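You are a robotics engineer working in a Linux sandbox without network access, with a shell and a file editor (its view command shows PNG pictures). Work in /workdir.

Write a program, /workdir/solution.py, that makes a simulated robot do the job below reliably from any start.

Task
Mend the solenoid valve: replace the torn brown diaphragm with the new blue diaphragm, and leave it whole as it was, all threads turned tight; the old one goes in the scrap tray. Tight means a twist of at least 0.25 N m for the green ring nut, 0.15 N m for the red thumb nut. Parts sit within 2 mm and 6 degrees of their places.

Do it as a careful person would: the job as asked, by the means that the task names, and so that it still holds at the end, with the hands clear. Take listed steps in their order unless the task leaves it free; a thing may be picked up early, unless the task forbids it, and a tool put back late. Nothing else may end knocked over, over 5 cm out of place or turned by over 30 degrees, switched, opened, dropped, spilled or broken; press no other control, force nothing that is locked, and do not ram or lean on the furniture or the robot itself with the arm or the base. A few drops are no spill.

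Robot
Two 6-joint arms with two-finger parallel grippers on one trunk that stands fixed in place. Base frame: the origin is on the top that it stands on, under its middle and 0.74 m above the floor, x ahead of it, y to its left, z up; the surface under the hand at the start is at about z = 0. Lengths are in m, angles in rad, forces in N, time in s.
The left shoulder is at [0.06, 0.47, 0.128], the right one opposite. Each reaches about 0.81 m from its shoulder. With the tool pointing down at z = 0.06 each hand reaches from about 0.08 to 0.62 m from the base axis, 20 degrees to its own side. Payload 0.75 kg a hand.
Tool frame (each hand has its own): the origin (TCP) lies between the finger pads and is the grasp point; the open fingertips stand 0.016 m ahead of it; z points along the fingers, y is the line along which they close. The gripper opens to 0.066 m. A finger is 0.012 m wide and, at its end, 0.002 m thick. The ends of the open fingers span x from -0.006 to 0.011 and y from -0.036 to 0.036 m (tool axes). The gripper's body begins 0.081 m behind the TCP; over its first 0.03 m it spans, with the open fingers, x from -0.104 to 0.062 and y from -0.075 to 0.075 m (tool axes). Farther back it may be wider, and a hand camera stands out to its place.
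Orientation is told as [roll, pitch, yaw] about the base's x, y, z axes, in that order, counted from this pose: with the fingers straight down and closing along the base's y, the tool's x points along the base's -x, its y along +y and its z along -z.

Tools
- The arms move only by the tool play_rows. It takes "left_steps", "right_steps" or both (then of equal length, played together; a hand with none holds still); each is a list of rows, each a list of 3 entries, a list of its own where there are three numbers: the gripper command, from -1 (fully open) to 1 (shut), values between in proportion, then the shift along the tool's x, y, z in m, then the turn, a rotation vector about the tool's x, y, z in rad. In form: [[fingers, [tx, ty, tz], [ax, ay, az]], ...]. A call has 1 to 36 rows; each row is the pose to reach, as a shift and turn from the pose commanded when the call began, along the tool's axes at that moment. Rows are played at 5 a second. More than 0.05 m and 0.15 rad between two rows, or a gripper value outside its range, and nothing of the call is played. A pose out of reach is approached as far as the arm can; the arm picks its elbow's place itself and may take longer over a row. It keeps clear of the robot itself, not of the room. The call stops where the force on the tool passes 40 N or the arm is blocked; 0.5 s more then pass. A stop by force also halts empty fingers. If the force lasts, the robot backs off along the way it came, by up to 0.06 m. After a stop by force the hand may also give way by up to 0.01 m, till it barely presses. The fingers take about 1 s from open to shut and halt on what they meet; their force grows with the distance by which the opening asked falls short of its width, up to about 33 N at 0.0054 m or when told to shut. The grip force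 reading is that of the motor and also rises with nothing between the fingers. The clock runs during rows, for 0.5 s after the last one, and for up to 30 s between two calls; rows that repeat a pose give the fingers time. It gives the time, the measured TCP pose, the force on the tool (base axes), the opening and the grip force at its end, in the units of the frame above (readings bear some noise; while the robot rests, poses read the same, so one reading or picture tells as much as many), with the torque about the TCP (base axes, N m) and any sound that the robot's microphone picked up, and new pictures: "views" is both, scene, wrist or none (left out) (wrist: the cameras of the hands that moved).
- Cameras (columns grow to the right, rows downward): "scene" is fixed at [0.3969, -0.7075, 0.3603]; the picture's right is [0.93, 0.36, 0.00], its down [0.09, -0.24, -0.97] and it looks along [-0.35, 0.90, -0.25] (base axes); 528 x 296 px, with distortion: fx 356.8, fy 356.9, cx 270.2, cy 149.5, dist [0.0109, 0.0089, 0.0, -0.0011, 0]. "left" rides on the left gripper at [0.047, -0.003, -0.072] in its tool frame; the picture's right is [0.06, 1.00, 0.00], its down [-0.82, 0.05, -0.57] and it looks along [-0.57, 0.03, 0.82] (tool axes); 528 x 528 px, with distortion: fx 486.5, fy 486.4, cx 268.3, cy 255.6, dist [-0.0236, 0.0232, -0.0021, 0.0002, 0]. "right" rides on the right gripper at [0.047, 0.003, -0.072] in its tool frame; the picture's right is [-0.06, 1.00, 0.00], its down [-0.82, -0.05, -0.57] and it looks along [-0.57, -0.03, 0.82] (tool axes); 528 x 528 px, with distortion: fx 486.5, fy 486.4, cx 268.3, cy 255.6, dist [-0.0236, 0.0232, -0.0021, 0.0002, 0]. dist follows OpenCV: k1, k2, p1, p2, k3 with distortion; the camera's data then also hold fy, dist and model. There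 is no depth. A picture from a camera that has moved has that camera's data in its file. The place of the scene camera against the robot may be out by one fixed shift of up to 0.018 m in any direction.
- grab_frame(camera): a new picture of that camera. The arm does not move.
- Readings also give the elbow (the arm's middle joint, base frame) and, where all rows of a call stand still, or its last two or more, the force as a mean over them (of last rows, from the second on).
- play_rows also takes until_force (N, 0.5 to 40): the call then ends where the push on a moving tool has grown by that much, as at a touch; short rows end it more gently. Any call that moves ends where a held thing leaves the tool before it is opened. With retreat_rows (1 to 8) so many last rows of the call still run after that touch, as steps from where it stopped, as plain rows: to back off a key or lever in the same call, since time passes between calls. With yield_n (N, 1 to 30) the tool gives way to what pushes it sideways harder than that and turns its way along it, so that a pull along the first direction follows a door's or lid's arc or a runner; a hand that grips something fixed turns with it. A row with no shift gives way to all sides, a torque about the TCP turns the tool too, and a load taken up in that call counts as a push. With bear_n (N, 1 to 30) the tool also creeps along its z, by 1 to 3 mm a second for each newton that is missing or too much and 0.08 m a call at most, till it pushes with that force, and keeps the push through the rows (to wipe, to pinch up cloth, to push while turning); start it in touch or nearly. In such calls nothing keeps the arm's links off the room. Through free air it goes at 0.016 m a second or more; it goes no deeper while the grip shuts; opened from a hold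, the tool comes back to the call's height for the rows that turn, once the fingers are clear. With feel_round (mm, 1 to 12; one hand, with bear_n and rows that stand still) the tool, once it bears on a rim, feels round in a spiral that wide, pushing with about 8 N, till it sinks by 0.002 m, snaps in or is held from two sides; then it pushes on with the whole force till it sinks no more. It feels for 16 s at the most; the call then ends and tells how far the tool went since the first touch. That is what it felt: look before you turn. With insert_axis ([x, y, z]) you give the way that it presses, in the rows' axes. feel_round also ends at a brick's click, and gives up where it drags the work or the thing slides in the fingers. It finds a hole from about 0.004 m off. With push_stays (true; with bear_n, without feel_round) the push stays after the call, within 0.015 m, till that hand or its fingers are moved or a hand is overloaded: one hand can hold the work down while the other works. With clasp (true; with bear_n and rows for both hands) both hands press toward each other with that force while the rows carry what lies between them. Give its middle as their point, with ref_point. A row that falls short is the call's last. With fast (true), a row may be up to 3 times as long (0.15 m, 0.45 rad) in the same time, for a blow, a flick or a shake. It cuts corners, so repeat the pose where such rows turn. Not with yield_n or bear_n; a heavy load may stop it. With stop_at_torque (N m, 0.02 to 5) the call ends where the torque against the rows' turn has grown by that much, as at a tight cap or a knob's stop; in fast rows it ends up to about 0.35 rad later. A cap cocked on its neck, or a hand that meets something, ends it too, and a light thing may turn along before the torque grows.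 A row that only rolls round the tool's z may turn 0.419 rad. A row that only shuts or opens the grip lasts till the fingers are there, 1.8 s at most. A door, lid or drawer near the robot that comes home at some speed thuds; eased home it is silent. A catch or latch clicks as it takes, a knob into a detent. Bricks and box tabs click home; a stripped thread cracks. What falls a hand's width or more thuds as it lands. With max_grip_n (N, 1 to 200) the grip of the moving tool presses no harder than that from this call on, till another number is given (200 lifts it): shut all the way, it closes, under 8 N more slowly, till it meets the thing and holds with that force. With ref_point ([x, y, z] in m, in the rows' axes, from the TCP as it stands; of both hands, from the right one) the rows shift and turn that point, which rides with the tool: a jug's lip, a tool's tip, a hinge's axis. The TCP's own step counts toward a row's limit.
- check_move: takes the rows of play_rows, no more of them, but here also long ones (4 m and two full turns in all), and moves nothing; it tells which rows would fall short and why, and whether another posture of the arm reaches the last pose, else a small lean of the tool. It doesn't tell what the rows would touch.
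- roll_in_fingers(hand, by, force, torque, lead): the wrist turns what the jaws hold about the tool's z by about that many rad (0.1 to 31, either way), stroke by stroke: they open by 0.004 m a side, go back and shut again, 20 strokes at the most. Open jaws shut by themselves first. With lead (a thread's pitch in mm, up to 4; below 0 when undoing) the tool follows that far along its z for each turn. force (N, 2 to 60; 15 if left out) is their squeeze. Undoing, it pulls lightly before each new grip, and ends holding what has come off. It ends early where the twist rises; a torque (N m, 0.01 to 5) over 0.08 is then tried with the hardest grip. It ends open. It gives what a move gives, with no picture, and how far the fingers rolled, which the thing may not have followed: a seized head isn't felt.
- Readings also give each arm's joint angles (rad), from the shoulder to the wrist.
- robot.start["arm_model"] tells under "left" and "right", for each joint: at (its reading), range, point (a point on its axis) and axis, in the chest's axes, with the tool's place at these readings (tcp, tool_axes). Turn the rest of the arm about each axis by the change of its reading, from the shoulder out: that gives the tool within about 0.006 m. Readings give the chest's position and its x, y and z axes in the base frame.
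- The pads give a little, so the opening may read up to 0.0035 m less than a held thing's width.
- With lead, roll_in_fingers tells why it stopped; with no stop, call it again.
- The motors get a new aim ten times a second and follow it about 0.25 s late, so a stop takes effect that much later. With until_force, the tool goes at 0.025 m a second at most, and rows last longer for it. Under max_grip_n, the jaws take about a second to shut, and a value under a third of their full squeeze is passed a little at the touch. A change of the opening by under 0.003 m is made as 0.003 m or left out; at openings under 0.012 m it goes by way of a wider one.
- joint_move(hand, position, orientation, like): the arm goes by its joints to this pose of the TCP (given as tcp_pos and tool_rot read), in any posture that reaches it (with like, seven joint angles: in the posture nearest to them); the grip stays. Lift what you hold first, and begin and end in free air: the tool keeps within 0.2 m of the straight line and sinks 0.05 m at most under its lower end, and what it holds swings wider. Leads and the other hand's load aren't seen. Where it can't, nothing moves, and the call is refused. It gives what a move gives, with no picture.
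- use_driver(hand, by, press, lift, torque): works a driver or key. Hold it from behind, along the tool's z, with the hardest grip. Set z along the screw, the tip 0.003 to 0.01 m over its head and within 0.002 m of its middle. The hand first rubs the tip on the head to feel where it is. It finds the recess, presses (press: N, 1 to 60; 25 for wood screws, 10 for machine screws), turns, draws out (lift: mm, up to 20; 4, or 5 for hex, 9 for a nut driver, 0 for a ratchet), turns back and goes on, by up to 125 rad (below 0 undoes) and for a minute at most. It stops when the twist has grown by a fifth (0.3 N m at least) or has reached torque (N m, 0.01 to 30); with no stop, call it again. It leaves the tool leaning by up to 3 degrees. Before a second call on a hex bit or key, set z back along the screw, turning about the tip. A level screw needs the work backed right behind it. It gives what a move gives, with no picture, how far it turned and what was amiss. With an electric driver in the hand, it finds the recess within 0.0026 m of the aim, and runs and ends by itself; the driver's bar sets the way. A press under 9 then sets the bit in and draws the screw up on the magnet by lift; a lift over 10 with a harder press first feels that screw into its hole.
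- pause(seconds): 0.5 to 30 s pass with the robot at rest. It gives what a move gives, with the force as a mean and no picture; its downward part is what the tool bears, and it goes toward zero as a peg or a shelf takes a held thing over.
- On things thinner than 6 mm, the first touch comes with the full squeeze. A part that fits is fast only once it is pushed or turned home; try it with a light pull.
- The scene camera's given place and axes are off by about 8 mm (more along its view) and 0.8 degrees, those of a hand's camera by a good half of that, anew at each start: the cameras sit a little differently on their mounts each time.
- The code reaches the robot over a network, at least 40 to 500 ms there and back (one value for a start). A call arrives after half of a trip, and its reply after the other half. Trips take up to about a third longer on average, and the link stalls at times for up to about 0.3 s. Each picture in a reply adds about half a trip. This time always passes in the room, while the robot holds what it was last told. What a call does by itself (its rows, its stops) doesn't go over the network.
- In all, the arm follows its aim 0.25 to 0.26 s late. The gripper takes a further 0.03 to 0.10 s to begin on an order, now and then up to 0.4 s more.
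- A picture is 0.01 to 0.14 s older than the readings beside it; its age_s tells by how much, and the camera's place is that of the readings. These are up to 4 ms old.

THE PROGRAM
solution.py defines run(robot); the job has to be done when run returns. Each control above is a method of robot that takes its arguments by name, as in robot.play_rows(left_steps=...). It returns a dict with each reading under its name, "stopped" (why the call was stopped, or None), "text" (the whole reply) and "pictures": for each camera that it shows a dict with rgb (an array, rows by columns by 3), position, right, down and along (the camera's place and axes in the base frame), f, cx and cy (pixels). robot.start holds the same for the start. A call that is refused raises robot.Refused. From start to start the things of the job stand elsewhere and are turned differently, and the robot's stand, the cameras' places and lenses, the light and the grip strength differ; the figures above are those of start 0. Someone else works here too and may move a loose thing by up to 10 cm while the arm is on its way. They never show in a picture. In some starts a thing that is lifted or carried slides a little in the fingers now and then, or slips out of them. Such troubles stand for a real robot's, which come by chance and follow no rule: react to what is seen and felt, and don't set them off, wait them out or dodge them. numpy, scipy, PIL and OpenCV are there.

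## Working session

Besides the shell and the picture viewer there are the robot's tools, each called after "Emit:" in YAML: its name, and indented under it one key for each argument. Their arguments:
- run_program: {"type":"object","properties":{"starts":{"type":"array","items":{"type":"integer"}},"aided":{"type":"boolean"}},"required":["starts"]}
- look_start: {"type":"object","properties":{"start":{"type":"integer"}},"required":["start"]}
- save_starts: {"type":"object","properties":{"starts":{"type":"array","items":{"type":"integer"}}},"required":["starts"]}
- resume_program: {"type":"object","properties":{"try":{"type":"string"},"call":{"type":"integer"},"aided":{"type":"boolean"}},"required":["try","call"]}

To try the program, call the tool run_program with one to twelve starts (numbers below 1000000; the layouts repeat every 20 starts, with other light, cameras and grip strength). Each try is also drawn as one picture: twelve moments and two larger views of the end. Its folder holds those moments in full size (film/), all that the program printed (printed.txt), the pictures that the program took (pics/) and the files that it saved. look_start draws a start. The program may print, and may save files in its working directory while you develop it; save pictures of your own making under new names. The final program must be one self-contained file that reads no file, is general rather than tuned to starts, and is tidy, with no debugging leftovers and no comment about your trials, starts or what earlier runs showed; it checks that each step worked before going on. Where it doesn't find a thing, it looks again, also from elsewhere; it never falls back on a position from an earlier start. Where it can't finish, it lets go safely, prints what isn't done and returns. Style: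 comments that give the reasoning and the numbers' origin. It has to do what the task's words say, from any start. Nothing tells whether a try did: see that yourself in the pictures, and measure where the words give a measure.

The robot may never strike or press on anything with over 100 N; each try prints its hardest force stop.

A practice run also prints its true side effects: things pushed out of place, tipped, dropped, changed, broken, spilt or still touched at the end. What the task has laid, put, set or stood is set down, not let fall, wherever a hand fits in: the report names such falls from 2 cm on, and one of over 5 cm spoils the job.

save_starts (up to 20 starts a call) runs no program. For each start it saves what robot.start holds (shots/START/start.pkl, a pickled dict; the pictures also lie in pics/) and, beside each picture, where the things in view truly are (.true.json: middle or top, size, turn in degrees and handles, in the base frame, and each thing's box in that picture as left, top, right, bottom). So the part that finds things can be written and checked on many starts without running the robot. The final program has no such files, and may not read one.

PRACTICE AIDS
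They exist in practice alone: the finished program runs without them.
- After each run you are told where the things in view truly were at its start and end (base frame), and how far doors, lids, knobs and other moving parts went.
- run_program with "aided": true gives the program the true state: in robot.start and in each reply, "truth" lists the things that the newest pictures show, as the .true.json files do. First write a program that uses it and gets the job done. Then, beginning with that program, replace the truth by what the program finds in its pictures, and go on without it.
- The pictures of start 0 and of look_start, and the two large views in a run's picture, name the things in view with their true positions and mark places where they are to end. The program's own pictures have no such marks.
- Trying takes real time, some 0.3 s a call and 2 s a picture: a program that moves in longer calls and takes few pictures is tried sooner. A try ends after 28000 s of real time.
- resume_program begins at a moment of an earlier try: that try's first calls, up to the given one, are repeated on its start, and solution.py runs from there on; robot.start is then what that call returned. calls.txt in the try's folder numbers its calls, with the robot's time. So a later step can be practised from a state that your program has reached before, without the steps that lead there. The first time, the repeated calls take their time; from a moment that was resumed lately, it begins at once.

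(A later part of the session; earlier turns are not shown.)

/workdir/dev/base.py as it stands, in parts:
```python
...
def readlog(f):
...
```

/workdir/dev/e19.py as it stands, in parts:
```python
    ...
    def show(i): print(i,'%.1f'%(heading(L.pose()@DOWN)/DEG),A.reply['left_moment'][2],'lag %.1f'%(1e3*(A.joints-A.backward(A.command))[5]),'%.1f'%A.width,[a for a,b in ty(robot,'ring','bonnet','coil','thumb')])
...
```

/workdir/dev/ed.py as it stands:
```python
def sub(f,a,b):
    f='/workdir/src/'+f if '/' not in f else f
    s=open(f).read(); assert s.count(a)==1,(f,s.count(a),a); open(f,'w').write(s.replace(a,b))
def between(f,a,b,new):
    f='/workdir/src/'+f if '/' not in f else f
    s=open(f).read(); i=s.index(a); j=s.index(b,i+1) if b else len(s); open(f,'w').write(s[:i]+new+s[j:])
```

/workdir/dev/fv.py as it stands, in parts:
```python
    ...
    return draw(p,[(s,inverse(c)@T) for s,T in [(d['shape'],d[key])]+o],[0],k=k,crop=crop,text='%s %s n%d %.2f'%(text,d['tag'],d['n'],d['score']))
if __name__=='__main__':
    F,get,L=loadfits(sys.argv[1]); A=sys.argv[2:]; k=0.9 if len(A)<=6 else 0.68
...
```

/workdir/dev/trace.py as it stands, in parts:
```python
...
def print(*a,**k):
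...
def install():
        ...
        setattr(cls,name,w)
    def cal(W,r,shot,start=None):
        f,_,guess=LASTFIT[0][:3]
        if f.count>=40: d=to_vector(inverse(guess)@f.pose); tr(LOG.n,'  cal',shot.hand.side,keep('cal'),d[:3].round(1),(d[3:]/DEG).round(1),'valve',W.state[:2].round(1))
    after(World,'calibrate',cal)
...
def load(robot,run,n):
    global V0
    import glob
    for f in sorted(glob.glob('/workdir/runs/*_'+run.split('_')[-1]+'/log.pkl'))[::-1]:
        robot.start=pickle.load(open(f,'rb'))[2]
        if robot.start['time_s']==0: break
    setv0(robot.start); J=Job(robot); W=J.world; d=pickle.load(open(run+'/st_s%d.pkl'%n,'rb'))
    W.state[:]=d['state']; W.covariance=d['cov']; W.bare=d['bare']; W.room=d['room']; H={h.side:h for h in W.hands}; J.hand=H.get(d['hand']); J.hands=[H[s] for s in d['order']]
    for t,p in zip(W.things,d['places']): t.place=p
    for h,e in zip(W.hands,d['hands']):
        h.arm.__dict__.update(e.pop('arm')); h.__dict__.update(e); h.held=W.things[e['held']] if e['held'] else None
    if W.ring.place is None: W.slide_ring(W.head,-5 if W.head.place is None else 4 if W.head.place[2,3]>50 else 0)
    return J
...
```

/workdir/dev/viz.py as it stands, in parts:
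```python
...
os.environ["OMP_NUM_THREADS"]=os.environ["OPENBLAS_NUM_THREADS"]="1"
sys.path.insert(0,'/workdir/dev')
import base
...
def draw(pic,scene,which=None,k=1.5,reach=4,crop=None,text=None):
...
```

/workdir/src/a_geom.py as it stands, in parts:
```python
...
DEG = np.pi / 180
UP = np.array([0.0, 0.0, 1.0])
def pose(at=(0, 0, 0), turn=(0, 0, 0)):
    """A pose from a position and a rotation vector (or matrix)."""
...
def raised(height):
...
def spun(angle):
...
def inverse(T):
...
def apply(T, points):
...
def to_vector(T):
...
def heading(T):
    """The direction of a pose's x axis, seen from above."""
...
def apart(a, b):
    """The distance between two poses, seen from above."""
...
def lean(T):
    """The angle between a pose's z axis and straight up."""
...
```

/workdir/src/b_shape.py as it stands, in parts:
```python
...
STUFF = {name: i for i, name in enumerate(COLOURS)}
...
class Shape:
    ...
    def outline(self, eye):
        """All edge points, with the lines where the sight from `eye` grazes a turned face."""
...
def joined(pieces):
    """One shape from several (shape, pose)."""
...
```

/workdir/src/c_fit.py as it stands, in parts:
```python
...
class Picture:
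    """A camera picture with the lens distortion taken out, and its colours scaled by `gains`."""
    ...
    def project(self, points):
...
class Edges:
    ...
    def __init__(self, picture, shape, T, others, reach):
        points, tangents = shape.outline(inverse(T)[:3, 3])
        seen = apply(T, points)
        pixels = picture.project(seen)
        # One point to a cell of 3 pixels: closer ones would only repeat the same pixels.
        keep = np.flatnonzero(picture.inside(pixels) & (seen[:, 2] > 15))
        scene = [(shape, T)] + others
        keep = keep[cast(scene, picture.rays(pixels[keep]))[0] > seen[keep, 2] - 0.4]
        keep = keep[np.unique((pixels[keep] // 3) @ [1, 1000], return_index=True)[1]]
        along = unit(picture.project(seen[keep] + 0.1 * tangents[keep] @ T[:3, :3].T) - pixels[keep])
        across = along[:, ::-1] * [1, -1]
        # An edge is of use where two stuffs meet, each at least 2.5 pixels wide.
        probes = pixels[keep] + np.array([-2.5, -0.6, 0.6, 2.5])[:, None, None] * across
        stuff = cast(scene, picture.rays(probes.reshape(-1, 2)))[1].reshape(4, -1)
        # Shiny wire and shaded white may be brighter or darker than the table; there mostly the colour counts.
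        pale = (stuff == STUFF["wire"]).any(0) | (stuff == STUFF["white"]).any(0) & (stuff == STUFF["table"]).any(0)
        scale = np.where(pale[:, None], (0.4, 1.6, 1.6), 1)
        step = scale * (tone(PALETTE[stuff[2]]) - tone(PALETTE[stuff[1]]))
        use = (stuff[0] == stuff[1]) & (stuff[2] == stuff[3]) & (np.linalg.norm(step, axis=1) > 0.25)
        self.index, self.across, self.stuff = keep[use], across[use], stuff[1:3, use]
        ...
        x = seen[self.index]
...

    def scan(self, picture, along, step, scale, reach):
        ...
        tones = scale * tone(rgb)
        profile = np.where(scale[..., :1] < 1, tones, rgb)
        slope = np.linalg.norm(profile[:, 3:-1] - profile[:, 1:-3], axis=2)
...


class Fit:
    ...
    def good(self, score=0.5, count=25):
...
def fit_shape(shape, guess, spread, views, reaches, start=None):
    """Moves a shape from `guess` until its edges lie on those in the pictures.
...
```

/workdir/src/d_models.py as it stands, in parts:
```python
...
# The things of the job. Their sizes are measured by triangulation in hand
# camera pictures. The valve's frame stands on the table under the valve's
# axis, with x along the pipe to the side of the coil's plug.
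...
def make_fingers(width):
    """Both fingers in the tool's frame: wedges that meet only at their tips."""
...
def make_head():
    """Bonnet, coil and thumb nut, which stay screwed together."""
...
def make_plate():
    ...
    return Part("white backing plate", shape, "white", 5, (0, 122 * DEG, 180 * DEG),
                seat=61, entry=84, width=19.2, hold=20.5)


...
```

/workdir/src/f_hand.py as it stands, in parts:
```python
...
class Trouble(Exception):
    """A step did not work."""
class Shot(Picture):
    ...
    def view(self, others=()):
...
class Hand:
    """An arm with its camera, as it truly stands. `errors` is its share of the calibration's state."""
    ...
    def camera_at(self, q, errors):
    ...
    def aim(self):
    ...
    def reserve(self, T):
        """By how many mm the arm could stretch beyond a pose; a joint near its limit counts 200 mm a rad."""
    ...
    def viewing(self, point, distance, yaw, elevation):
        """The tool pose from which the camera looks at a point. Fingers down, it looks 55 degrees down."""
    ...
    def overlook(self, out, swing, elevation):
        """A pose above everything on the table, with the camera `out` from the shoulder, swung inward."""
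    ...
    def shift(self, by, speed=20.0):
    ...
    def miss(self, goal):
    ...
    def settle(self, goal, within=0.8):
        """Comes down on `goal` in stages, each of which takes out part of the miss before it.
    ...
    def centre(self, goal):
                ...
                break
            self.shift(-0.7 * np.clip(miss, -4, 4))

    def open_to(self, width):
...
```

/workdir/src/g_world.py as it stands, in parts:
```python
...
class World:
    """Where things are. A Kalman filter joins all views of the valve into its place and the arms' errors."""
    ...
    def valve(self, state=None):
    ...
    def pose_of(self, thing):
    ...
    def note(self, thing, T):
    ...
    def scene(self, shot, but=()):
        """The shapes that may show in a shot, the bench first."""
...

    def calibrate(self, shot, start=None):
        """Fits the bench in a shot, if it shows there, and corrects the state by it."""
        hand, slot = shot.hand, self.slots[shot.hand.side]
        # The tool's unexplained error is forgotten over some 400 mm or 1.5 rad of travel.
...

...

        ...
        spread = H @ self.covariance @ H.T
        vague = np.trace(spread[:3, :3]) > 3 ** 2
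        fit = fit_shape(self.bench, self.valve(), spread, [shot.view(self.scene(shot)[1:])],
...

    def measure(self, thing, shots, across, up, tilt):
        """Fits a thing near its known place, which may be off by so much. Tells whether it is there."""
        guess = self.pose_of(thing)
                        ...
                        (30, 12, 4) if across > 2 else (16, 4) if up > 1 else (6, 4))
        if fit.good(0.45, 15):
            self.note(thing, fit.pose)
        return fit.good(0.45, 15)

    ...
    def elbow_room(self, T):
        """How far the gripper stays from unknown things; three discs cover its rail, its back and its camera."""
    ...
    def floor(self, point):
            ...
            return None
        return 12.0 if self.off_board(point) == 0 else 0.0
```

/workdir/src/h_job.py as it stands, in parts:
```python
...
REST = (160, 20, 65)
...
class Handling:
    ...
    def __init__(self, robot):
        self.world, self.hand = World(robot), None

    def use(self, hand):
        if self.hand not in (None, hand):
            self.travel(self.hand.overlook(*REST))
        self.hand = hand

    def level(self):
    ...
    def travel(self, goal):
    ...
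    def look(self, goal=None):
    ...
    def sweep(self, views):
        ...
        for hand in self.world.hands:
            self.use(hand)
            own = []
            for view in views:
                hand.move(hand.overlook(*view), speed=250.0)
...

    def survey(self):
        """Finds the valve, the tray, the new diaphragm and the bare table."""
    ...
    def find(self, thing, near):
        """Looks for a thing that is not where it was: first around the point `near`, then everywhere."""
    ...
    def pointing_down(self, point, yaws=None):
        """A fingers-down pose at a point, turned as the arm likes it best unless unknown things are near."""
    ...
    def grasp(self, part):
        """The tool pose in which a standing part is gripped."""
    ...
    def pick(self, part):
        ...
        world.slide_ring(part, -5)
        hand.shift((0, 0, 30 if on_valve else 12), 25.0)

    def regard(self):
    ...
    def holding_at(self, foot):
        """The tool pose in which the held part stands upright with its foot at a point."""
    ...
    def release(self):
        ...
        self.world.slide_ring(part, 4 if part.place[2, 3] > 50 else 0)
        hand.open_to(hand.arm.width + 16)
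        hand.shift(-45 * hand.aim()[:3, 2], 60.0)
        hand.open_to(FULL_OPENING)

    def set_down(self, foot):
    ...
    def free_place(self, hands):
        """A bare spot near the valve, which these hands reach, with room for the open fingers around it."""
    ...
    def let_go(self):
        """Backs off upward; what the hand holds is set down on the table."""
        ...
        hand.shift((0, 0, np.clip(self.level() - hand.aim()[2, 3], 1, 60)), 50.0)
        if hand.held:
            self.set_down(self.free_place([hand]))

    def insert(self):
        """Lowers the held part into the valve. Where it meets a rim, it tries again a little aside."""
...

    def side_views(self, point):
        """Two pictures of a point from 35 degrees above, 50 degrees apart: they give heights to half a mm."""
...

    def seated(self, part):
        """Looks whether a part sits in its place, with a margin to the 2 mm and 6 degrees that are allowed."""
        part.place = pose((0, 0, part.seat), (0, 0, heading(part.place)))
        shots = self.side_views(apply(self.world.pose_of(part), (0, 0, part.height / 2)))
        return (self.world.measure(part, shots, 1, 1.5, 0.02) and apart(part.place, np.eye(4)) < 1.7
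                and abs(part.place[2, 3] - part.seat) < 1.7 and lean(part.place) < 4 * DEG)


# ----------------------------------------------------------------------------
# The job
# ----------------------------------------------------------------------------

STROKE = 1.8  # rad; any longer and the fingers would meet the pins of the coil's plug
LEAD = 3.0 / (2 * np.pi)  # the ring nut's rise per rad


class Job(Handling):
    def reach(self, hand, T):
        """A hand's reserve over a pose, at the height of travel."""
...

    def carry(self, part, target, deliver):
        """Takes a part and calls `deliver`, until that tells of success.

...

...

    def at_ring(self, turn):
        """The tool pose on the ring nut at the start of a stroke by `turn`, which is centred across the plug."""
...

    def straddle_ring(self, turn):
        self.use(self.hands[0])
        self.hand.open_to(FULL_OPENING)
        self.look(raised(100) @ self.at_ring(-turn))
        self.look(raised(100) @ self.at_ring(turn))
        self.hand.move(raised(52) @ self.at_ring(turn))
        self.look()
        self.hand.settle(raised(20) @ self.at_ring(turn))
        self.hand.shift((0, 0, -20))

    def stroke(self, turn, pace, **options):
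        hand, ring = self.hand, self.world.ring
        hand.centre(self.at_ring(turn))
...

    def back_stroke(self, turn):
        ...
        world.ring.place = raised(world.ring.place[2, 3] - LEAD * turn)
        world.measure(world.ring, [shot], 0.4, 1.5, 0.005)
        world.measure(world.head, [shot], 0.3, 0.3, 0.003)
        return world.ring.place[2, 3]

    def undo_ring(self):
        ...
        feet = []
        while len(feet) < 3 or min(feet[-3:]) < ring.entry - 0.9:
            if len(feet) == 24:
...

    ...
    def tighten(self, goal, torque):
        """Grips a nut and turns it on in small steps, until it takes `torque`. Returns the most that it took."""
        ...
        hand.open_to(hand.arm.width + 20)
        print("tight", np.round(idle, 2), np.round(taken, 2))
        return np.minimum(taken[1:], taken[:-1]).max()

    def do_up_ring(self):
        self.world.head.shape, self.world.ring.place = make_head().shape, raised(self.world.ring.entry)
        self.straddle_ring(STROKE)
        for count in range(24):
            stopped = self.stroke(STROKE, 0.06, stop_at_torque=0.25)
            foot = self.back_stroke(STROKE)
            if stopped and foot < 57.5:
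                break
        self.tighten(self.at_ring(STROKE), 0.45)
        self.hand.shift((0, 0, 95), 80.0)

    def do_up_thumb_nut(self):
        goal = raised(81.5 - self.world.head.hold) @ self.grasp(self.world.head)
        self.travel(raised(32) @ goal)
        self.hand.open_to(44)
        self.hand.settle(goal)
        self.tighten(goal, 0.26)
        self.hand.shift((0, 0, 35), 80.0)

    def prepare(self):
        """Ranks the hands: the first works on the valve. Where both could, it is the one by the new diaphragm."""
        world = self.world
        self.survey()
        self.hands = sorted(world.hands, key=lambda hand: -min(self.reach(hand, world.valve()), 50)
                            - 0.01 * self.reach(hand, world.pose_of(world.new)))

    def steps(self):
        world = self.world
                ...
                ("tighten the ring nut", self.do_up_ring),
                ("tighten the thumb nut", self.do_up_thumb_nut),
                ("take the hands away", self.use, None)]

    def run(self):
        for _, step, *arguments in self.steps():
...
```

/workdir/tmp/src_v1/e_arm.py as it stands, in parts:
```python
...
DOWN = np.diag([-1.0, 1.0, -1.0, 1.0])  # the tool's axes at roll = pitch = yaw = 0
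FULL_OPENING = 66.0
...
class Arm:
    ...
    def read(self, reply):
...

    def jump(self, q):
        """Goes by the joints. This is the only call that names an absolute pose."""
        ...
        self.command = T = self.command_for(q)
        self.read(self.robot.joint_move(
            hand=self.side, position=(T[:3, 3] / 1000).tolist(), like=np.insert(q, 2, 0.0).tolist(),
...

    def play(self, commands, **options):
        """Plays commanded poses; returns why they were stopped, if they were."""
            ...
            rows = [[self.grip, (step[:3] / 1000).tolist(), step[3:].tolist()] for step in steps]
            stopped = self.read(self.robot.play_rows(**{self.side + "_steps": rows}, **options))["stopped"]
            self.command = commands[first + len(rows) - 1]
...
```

```bash
cd /workdir; cp -r src tmp/src_v2; cat > tmp/p1.py <<'E'
import sys; sys.path.insert(0,'/workdir/dev')
from ed import *
sub('g_world.py','''    def calibrate(self, shot, start=None):
        """Fits the bench in a shot, if it shows there, and corrects the state by it."""
''','''    def calibrate(self, shot, shape=None, found_at=None):
        """Fits the bench in a shot and corrects the state by it. Tells whether the bench showed.

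        At first sight, `shape` is the whole valve and `found_at` the pose that a search gave for it.
        """
''')
between('g_world.py','''        vague = np.trace''','''    def measure''','''        vague = np.trace(spread[:3, :3]) > 3 ** 2 and shape is None
        # From afar an edge merges with the shadow beside it, so views from beyond 200 mm count less.
        weight = min(200 / np.linalg.norm(back[:3, 3]), 1) ** 3
        fit = fit_shape(shape or self.bench, self.valve(), spread / weight,
                        [shot.view([] if shape else self.scene(shot)[1:])], (30, 12, 4) if vague else (6, 4), found_at)
        if not (fit.good(0.6, 100) if vague else fit.good(0.55, 40)):
            return False
        gain = self.covariance @ H.T @ np.linalg.inv(spread)
        self.state += gain @ to_vector(inverse(self.valve()) @ fit.pose)
        self.covariance -= gain @ (spread - np.linalg.inv(np.linalg.inv(spread) + weight * fit.information)) @ gain.T
        return True

''')
sub('../dev/trace.py'.replace('..','/workdir'),"def cal(W,r,shot,start=None):","def cal(W,r,shot,*a):")
sub('/workdir/dev/trace.py',"'  cal',shot.hand.side,","'  cal',shot.hand.side,'' if r else 'REJ',")
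E
python3 tmp/p1.py; cat > dev/rp.py <<'E'
"replays the survey of logged runs"
from viz import *
import viz,time
np.set_printoptions(precision=1,suppress=True,linewidth=200)
class Fake:
    Refused=KeyError
    def __init__(s,L): s.L=L; s.start=L[0][2]; s.n=0
    def __getattr__(s,name):
        def f(**k):
            s.n+=1
            if s.L[s.n][0]!=name: raise EOFError
            return s.L[s.n][2]
        return f
def replay(run):
    L=readlog(run+'/log.pkl'); J=Job(Fake(L)); W=J.world; out=[]
    cal=W.calibrate; fs=viz.fit_shape; last=[]
    def lf(*a,**k): f=fs(*a,**k); last[:]=[f,a[1]]; return f
    viz.fit_shape=lf
    def c(shot,*a):
        r=cal(shot,*a); d=to_vector(inverse(last[1])@last[0].pose); out.append('%s%.2f%s|%.0f,%.1f'%(shot.hand.side[0],last[0].score,'' if r else 'REJ',np.linalg.norm(d[:3]),np.linalg.norm(d[3:])/DEG)); return r
    W.calibrate=c
    try: J.survey()
    except (EOFError,IndexError): out.append('MORE')
    viz.fit_shape=fs
    T={}
    for _,_,o in L[:26]:
        for t in o.get('truth',[]):
            if t.get('centre') is not None: T[t['name']]=1e3*np.array(t['centre'][:2])
    e=[]
    for th in (W.ring,W.tray,W.new):
        k=[v for n,v in T.items() if th.name in n]
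        e.append(W.pose_of(th)[:2,3]-k[0] if k and th.place is not None else None)
    z=(W.state[3:]-np.r_[Hand.USUAL,Hand.USUAL])/np.r_[Hand.SPREAD,Hand.SPREAD]
    print(os.path.basename(run),*e,'z2 %.0f'%(z@z),*out,flush=True)
    return J
if __name__=='__main__':
    for a in sys.argv[1:]:
        for run in sorted(glob.glob('/workdir/runs/'+a+'*')): replay(run)
E
cd dev; (python3 rp.py 031_start[0-4] 037_start0 > ../tmp/o1 2>&1 &  python3 rp.py 031_start[5-9] > ../tmp/o2 2>&1; wait); cat ../tmp/o1 ../tmp/o2
```

```text
Traceback (most recent call last):
  File "/workdir/dev/rp.py", line 38, in <module>
    for run in sorted(glob.glob('/workdir/runs/'+a+'*')): replay(run)
                                                          ~~~~~~^^^^^
  File "/workdir/dev/rp.py", line 22, in replay
    try: J.survey()
         ~~~~~~~~^^
  File "/workdir/src/h_job.py", line 80, in survey
    world.calibrate(shot, fit.pose)
    ~~~~~~~~~~~~~~~^^^^^^^^^^^^^^^^
  File "/workdir/dev/rp.py", line 20, in c
    r=cal(shot,*a); d=to_vector(inverse(last[1])@last[0].pose); out.append('%s%.2f%s|%.0f,%.1f'%(shot.hand.side[0],last[0].score,'' if r else 'REJ',np.linalg.norm(d[:3]),np.linalg.norm(d[3:])/DEG)); return r
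  File "/workdir/src/g_world.py", line 75, in calibrate
    fit = fit_shape(shape or self.bench, self.valve(), spread / weight,
                    ^^^^^^^^^^^^^^^^^^^
ValueError: The truth value of an array with more than one element is ambiguous. Use a.any() or a.all()
Traceback (most recent call last):
  File "/workdir/dev/rp.py", line 38, in <module>
    for run in sorted(glob.glob('/workdir/runs/'+a+'*')): replay(run)
                                                          ~~~~~~^^^^^
  File "/workdir/dev/rp.py", line 22, in replay
    try: J.survey()
         ~~~~~~~~^^
  File "/workdir/src/h_job.py", line 80, in survey
    world.calibrate(shot, fit.pose)
    ~~~~~~~~~~~~~~~^^^^^^^^^^^^^^^^
  File "/workdir/dev/rp.py", line 20, in c
    r=cal(shot,*a); d=to_vector(inverse(last[1])@last[0].pose); out.append('%s%.2f%s|%.0f,%.1f'%(shot.hand.side[0],last[0].score,'' if r else 'REJ',np.linalg.norm(d[:3]),np.linalg.norm(d[3:])/DEG)); return r
  File "/workdir/src/g_world.py", line 75, in calibrate
    fit = fit_shape(shape or self.bench, self.valve(), spread / weight,
                    ^^^^^^^^^^^^^^^^^^^
ValueError: The truth value of an array with more than one element is ambiguous. Use a.any() or a.all()
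```

```bash
cd /workdir; cat > tmp/p2.py <<'E'
import sys; sys.path.insert(0,'/workdir/dev')
from ed import *
sub('h_job.py','''                    world.calibrate(shot, fit.pose)
                    seen_by.add(shot.hand)
''','''                    if world.calibrate(shot, whole.shape, fit.pose):
                        seen_by.add(shot.hand)
''')
E
python3 tmp/p2.py; cd dev; (python3 rp.py 031_start[0-4] 037_start0 > ../tmp/o1 2>&1 &  python3 rp.py 031_start[5-9] > ../tmp/o2 2>&1; wait); cat ../tmp/o1 ../tmp/o2
```

```text
031_start0 [-0.   0.8] [2.5 1.5] [-3.6 -0.2] z2 5 l0.79|3,2.2 l0.79|2,0.1 l0.90|2,0.2 r0.77|16,1.3 r0.77|2,0.2 r0.95|3,0.3
031_start1 [-4.3 -2.2] [-3.9 -0.9] [-5.1 -2.6] z2 10 l0.84|3,2.5 l0.84|13,0.2 l0.92|2,0.2 r0.91|21,2.4 r0.87|2,0.3 r0.89|1,0.2
031_start2 [-1.8  3.2] [ 1.9 -2.8] [-3.2  5.4] z2 8 l0.91|0,2.2 l0.93|2,0.1 r0.94|19,2.6 r0.93|4,0.5 r0.74|3,1.1
031_start3 [0.3 0.6] [6.  1.8] [-3.3  1.2] z2 12 l0.94|7,3.3 l0.94|2,0.3 r0.94|12,5.0 r0.94|8,0.3
031_start4 [-2.6 -1.8] [0.9 3.6] [-2.4 -0.8] z2 8 l0.89|6,2.7 l0.94|9,0.4 r0.93|29,2.7 r0.97|3,0.3
037_start0 [0.6 1.3] [4.3 2.2] [-2.4  0.9] z2 4 l0.79|4,2.2 l0.78|2,0.1 l0.89|2,0.3 r0.76|15,1.2 r0.76|2,0.1
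031_start5 [0.7 4.3] [3.2 4.6] [1.5 3.3] z2 12 l0.94|9,3.5 l0.89|8,1.1 l0.94|1,0.6 r0.93|7,4.4 r0.94|9,0.2
031_start6 [-4.3 -0.9] [-6.5 -0.4] [-3.6 -1.2] z2 5 l0.93|2,1.4 l0.93|3,0.1 r0.92|20,3.4 r0.95|3,0.1
031_start7 [-1.3 -1.9] [ 6.3 -1.4] [-1.6 -2.5] z2 16 l0.97|1,4.7 l0.96|6,0.3 r0.92|44,4.4 r0.95|4,0.2
031_start8 [ 2.2 -0. ] [1.1 1.3] [3.7 0.6] z2 11 l0.91|9,3.8 l0.90|10,0.2 l0.95|2,0.4 r0.95|32,3.4 r0.90|2,0.5 r0.94|1,0.1
031_start9 [ 3.8 -0.3] [1.2 1. ] [ 4.2 -1.2] z2 5 l0.76|6,2.3 l0.76|3,0.2 l0.93|3,0.2 r0.73|20,2.5 r0.74|1,0.1
```

```bash
cd /workdir/dev; cat > ../tmp/z.py <<'E'
import sys; sys.path.insert(0,'/workdir/dev')
from rp import *
ims=[]
for run,n,h in (('037_start0',10,0),('037_start0',21,1),('031_start9',10,0)):
    J=replay('/workdir/runs/'+run); W=J.world; L=readlog('/workdir/runs/'+run+'/log.pkl'); H=W.hands[h]
    p=Picture(L[n][2]['pictures'][H.side],H.gains); H.arm.read(L[n-1][2]); cam=H.camera_at(H.arm.joints,H.errors)
    whole=joined([(W.bench,np.eye(4)),(W.ring.shape,W.ring.place),(W.head.shape,W.head.place)])
    T=inverse(cam)@W.valve(); c=527-p.project(apply(T,(0,0,40))); x0=int(np.clip(c[0]-100,0,328)); y0=int(np.clip(c[1]-150,0,178))
    ims.append(draw(p,[(whole,T),(make_fingers(66),inverse(cam)@H.pose())],[0],k=2.4,crop=(x0,y0,200,350)))
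show(ims)
E
python3 ../tmp/z.py >/dev/null
```

```text
(no output)
```

View /workdir/tmp/a.png

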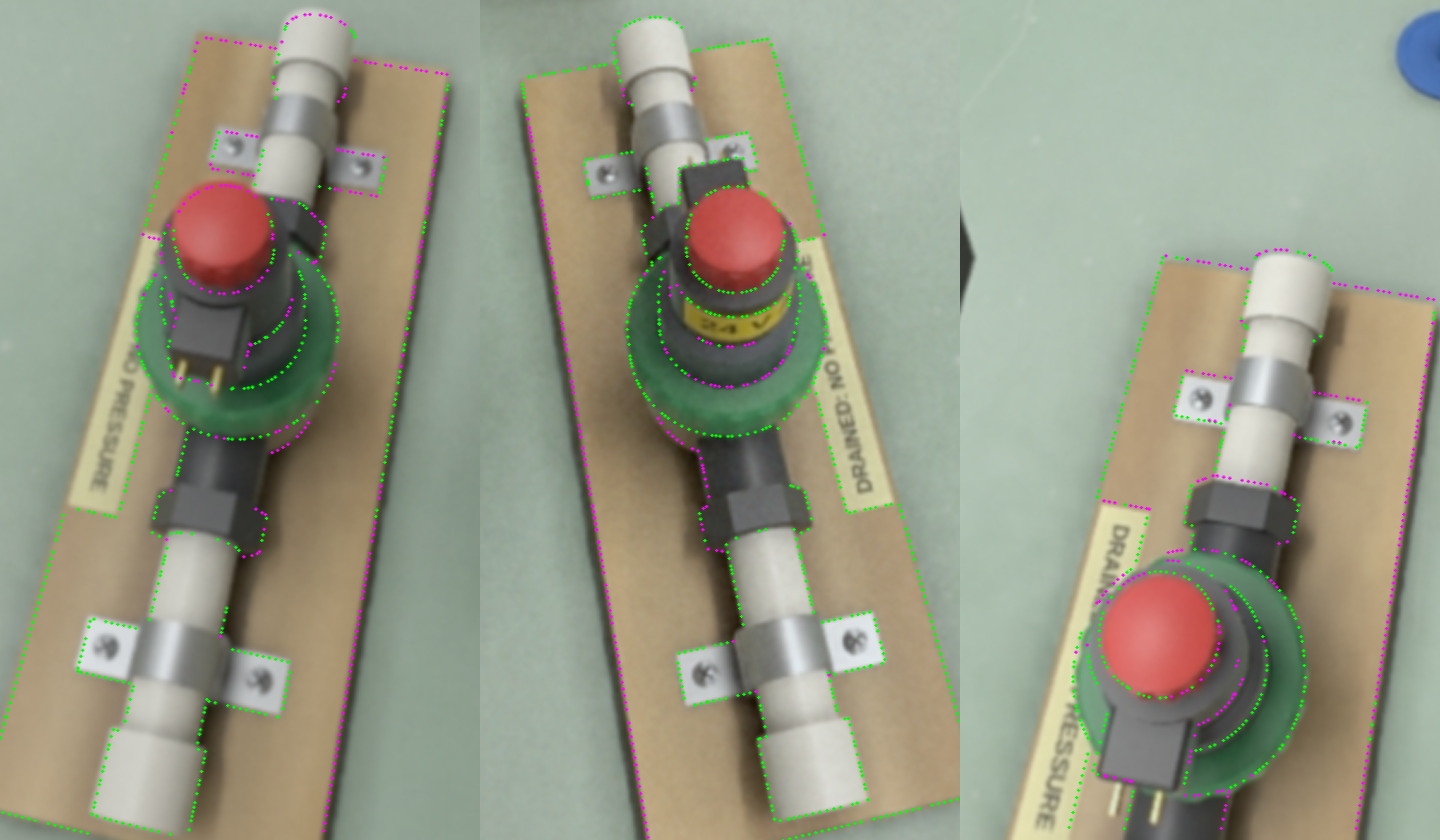

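```bash
cd /workdir; cat > tmp/p3.py <<'E'
import sys; sys.path.insert(0,'/workdir/dev')
from ed import *
between('c_fit.py','''        # Shiny wire and shaded white''','''        step = scale''','''        table, wire, white, wood = ((stuff == STUFF[name]).any(0)[:, None]
                                    for name in ("table", "wire", "white", "wood"))
        # Shiny wire and shaded white may be brighter or darker than the table, and the board's shadow may
        # lie on it. At such edges mostly the colour counts.
        scale = np.where(wire | white & table, (0.4, 1.6, 1.6), np.where(wood & table, (0.25, 1, 1), 1))
''')
sub('c_fit.py','np.where(scale[..., :1] < 1, tones, rgb)','np.where(scale[..., 2:] > 1, tones, rgb)')
E
python3 tmp/p3.py; cd dev; (python3 rp.py 031_start[0-4] 037_start0 > ../tmp/o1 2>&1 &  python3 rp.py 031_start[5-9] > ../tmp/o2 2>&1; wait); cat ../tmp/o1 ../tmp/o2
```

```text
031_start0 [0.  0.8] [2.4 1.3] [-3.5 -0.2] z2 5 l0.91|3,2.2 l0.93|2,0.1 l0.89|2,0.2 r0.92|16,1.3 r0.91|2,0.2 r0.95|3,0.4
031_start1 [-4.3 -2.2] [-4.  -0.9] [-5.1 -2.6] z2 10 l0.84|3,2.5 l0.84|13,0.2 l0.92|2,0.2 r0.91|21,2.4 r0.87|2,0.3 r0.89|1,0.2
031_start2 [0.8 2.9] [ 6.5 -3.5] [0.6 5.3] z2 5 l0.91|0,2.2 l0.93|2,0.1 l0.84|1,0.2 r0.94|20,2.6 r0.93|4,0.5 r0.92|3,0.3
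031_start3 [0.1 0.9] [6.  2.2] [-3.6  2.3] z2 11 l0.94|7,3.3 l0.94|2,0.2 l0.88|2,0.0 r0.94|12,5.1 r0.94|7,0.3
031_start4 [-4.5 -1.2] [0.7 2.1] [-4.2 -1.4] z2 8 l0.89|6,2.7 l0.94|8,0.4 l0.78|2,0.2 r0.93|28,2.5 r0.97|3,0.3
037_start0 [0.5 1.2] [3.9 2. ] [-2.4  0.8] z2 4 l0.92|4,2.2 l0.93|2,0.1 l0.90|2,0.2 r0.92|15,1.2 r0.90|2,0.2
031_start5 [-0.5  5.3] [2.4 5.4] [-0.3  4.5] z2 13 l0.95|9,3.6 l0.89|8,1.2 l0.94|1,0.6 l0.81|1,0.2 r0.93|8,4.2 r0.95|9,0.2
031_start6 [-4.3 -0.9] [-6.6 -0.4] [-3.6 -1.2] z2 5 l0.93|2,1.4 l0.93|3,0.1 r0.92|20,3.4 r0.96|3,0.1
031_start7 [-1.3 -3.3] [ 7.3 -2.4] [-1.4 -4. ] z2 18 l0.97|1,4.7 l0.96|6,0.3 r0.92|44,4.4 r0.95|4,0.2 r0.80|1,0.3
031_start8 [ 2.2 -0.1] [1.1 1.3] [3.7 0.6] z2 11 l0.91|9,3.8 l0.90|10,0.2 l0.95|2,0.4 r0.95|32,3.4 r0.90|2,0.5 r0.94|1,0.1
031_start9 [ 3.8 -0.3] [1.2 1. ] [ 4.2 -1.2] z2 5 l0.91|6,2.3 l0.90|3,0.2 l0.93|2,0.3 r0.92|20,2.6 r0.88|1,0.1
```

```bash
cd /workdir; cat > tmp/p4.py <<'E'
import sys; sys.path.insert(0,'/workdir/dev')
from ed import *
between('e_arm.py','''        self.read(self.robot.joint_move(''','''    def play(''','''        if self.call("joint_move", hand=self.side, position=(T[:3, 3] / 1000).tolist(),
                     orientation=Rotation.from_matrix((T @ DOWN)[:3, :3]).as_euler("xyz").tolist(),
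                     like=np.insert(q, 2, 0.0).tolist()):
            self.aim, self.command = self.joints, self.reading

''')
sub('e_arm.py','''    def jump(self, q):''','''    def call(self, control, **arguments):
        """Returns why the call was stopped or refused, if it was."""
        try:
            return self.read(getattr(self.robot, control)(**arguments))["stopped"]
        except self.robot.Refused as refusal:
            return f"refused: {refusal}"

    def jump(self, q):''')
sub('e_arm.py','''self.read(self.robot.play_rows(**{self.side + "_steps": rows}, **options))["stopped"]''','''self.call("play_rows", **{self.side + "_steps": rows}, **options)''')
sub('f_hand.py','''                break
            self.shift(-0.7''','''                break
            if abs(miss).max() > 9:
                raise Trouble("something is in the way")
            self.shift(-0.7''')
sub('g_world.py','''across, up, tilt):
        """Fits a thing''','''across, up, tilt, score=0.45):
        """Fits a thing''')
sub('g_world.py','''        if fit.good(0.45, 15):
            self.note(thing, fit.pose)
        return fit.good(0.45, 15)''','''        if fit.good(score, 15):
            self.note(thing, fit.pose)
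        return fit.good(score, 15)''')
sub('g_world.py','''        return 12.0 if self.off''','''        if self.tray.place is not None and abs(apply(inverse(self.pose_of(self.tray)), point)[:2]).max() < 55:
            return 4.0
        return 12.0 if self.off''')
sub('h_job.py','''        hand.shift((0, 0, 30 if on_valve else 12), 25.0)
''','''        hand.shift((0, 0, 22 if on_valve else 12), 25.0)
        if hand.miss(hand.aim())[2] < -9:
            hand.shift((0, 0, -22))
            self.release()
            raise Trouble(f"the {part.name} is stuck")
''')
sub('h_job.py','''        hand.open_to(hand.arm.width + 16)
        hand.shift(-45''','''        # With the push still on, the fingertips would drop onto the part's flange and drag it aside.
        hand.arm.play([raised(2.5) @ hand.arm.command])
        hand.open_to(hand.arm.width + 16)
        hand.shift(-45''')
sub('d_models.py','width=19.2, hold=20.5','width=19.2, hold=21')
between('h_job.py','''    def side_views(''','''
# -----''','''    def seated(self, part):
        """Looks whether a part has gone right down, with a margin to the 2 mm and 6 degrees that are allowed.

        Two pictures 50 degrees apart give its height to half a mm. Once it is down, it has under 2 mm of play.
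        """
        hand, world = self.hand, self.world
        part.place = pose((0, 0, part.seat), (0, 0, heading(part.place)))
        middle = apply(world.pose_of(part), (0, 0, part.height / 2))
        # From the side one looks through the spring; only from above do its turns close up to an outline.
        first, *others = (raised(45) @ self.grasp(part) @ spun(swing) if part is world.spring else
                          hand.viewing(middle, 170, hand.facing + swing, 35 * DEG) for swing in (0, -50 * DEG, 50 * DEG))
        shots = [self.look(T) for T in (first, max(others, key=lambda T: min(world.elbow_room(T), hand.reserve(T))))]
        return (world.measure(part, shots, 1, 1.5, 0.02) and apart(part.place, np.eye(4)) < 2.2
                and abs(part.place[2, 3] - part.seat) < 1.7 and lean(part.place) < 4 * DEG
                and (part is not world.head or abs(heading(part.place)) < 4 * DEG))

''')
between('h_job.py','''    def carry(''','''    def at_ring(''','''    def fetch(self, part, target):
        """Takes a part in a hand that also reaches the pose `target`, if need be by way of the table."""
        world = self.world
        if part.place is None:
            self.find(part, self.hand.pose()[:3, 3])
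        if lean(part.place) > 0.5:
            raise KeyError("toppled")
        source = world.pose_of(part)
        able = [hand for hand in self.hands if min(self.reach(hand, source), self.reach(hand, target)) > 20]
        if not able:
            self.use(max(self.hands, key=lambda hand: self.reach(hand, source)))
            self.pick(part)
            self.set_down(self.free_place(self.hands))
        self.use(able[0] if able else max(self.hands, key=lambda hand: self.reach(hand, target)))
        self.pick(part)

    def park(self, part):
        self.fetch(part, self.world.valve())
        self.set_down(self.free_place([self.hand]))
        if not self.world.measure(part, [self.look()], 3, 2, 0.01):
            raise Trouble(f"the {part.name} does not stand where it was put")

    def fit_in(self, part):
        self.fetch(part, self.world.valve())
        self.insert()
        if not self.seated(part):
            raise Trouble(f"the {part.name} does not sit right")

    def in_tray(self):
        """Looks whether the torn diaphragm lies in the tray."""
        world = self.world
        shot = self.look(self.pointing_down(world.pose_of(world.tray)[:3, 3] + 160 * UP))
        return (world.measure(world.tray, [shot], 6, 2, 0.01) and world.measure(world.old, [shot], 4, 2, 0.01)
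                and apart(world.tray.place, world.old.place) < 35)

    def scrap(self):
        world, tray = self.world, self.world.tray
        if tray.place is None:
            self.find(tray, self.hand.pose()[:3, 3])
        self.fetch(world.old, world.pose_of(tray))
        if not world.measure(tray, [self.look(raised(150) @ self.holding_at(world.pose_of(tray)[:3, 3]))], 6, 2, 0.01):
            self.find(tray, world.pose_of(tray)[:3, 3])
        self.set_down(np.r_[world.pose_of(tray)[:2, 3], 4])
        if not self.in_tray():
            raise Trouble("the torn diaphragm is not seen in the tray")

''')
between('h_job.py','''    def straddle_ring(''','''    def stroke(''','''    def straddle_ring(self, turn):
        """Brings the open fingers down around the ring nut. They clear it by 3 mm, so it is viewed thrice first."""
        self.use(self.hands[0])
        hand, world = self.hand, self.world
        hand.open_to(FULL_OPENING)
        shots = [self.look(raised(height) @ self.at_ring(way)) for height, way in ((100, -turn), (100, turn), (52, turn))]
        if not world.measure(world.ring, shots, 0.5, 3, 0.01):
            raise Trouble("the ring nut is not where it should be")
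        hand.settle(raised(20) @ self.at_ring(turn))
        hand.shift((0, 0, -20))

''')
sub('h_job.py','''        world.measure(world.ring, [shot], 0.4, 1.5, 0.005)
        world.measure(world.head, [shot], 0.3, 0.3, 0.003)
''','''        world.measure(world.ring, [shot], 0.4, 1.5, 0.005, score=0.33)
        world.measure(world.head, [shot], 0.3, 0.3, 0.003)
''')
sub('h_job.py','''        while len(feet) < 3 or min(feet[-3:]) < ring.entry - 0.9:''','''        while len(feet) < 3 or np.mean(feet[-3:]) < ring.entry - 0.7 or min(feet[-3:]) < ring.entry - 1:''')
between('h_job.py','''        print("tight"''','''    def prepare(''','''        print("tight", np.round(idle, 2), np.round(taken, 2))
        return np.minimum(taken[1:], taken[:-1]).max()

    def do_up_ring(self):
        world, ring = self.world, self.world.ring
        if ring.place is None:
            world.head.shape, ring.place = make_head().shape, raised(ring.entry)
        self.straddle_ring(STROKE)
        for _ in range(20):
            stopped = self.stroke(STROKE, 0.06, stop_at_torque=0.25)
            down = self.back_stroke(STROKE) < ring.seat + 2
            if stopped and down and self.tighten(self.at_ring(STROKE), 0.45) > 0.35:
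                return self.hand.shift((0, 0, 95), 80.0)
        raise Trouble("the ring nut does not come tight")

    def do_up_thumb_nut(self):
        goal = raised(81.5 - self.world.head.hold) @ self.grasp(self.world.head)
        self.travel(raised(32) @ goal)
        self.hand.open_to(44)
        self.hand.settle(goal)
        taken = self.tighten(goal, 0.26)
        self.hand.shift((0, 0, 35), 80.0)
        if taken < 0.21:
            raise Trouble("the thumb nut is not tight yet")

    def inspect(self):
        if not self.seated(self.world.head):
            print("head not seated at end")

''')
between('h_job.py','''    def run(self):''',None,'''    def persist(self, step, arguments, tries=6):
        """Does a step; after any trouble the hand is freed and the step begun anew. Tells whether it worked."""
        for tried in range(tries + 1):
            try:
                if tried:
                    self.let_go()
                if tried < tries:
                    step(*arguments)
                    return True
            except Trouble as trouble:
                print(f"Trouble: {trouble}")
        return False

    def run(self):
        steps = self.steps()
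        while steps and self.persist(steps[0][1], steps[0][2:]):
            steps.pop(0)
        print("Not done: " + "; ".join(step[0] for step in steps) if steps else "The valve is mended.")
        self.persist(self.use, [None], 2)
''')
sub('h_job.py','''self.do_up_thumb_nut),
                ("take the hands away", self.use, None)]''','''self.do_up_thumb_nut),
                ("check the work", self.inspect)]''')
sub('h_job.py','''            self.use(hand)
            hand.open_to(FULL_OPENING)
            shot = self.look(T)''','''            if self.hand.held and hand is not self.hand:
                continue
            self.use(hand)
            shot = self.look(T)''')
sub('h_job.py','''        if hand.held:
            self.set_down(self.free_place([hand]))
''','''        if hand.held:
            self.set_down(self.free_place([hand]))
        hand.open_to(FULL_OPENING)
''')
sub('h_job.py','''        self.world, self.hand = World(robot), None
''','''        self.world = World(robot)
        self.hand = self.world.hands[0]
''')
sub('h_job.py','''        if self.hand not in (None, hand):
            self.travel(self.hand.overlook(*REST))
        self.hand = hand
''','''        if hand is not self.hand:
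            self.withdraw()
        self.hand = hand
''')
sub('h_job.py','''    def use(self, hand):''','''    def withdraw(self):
        self.travel(self.hand.overlook(*REST))

    def use(self, hand):''')
sub('h_job.py','self.persist(self.use, [None], 2)','self.persist(self.withdraw, (), 2)')
E
python3 tmp/p4.py && ./mk && echo ok
```

```text
ok
```

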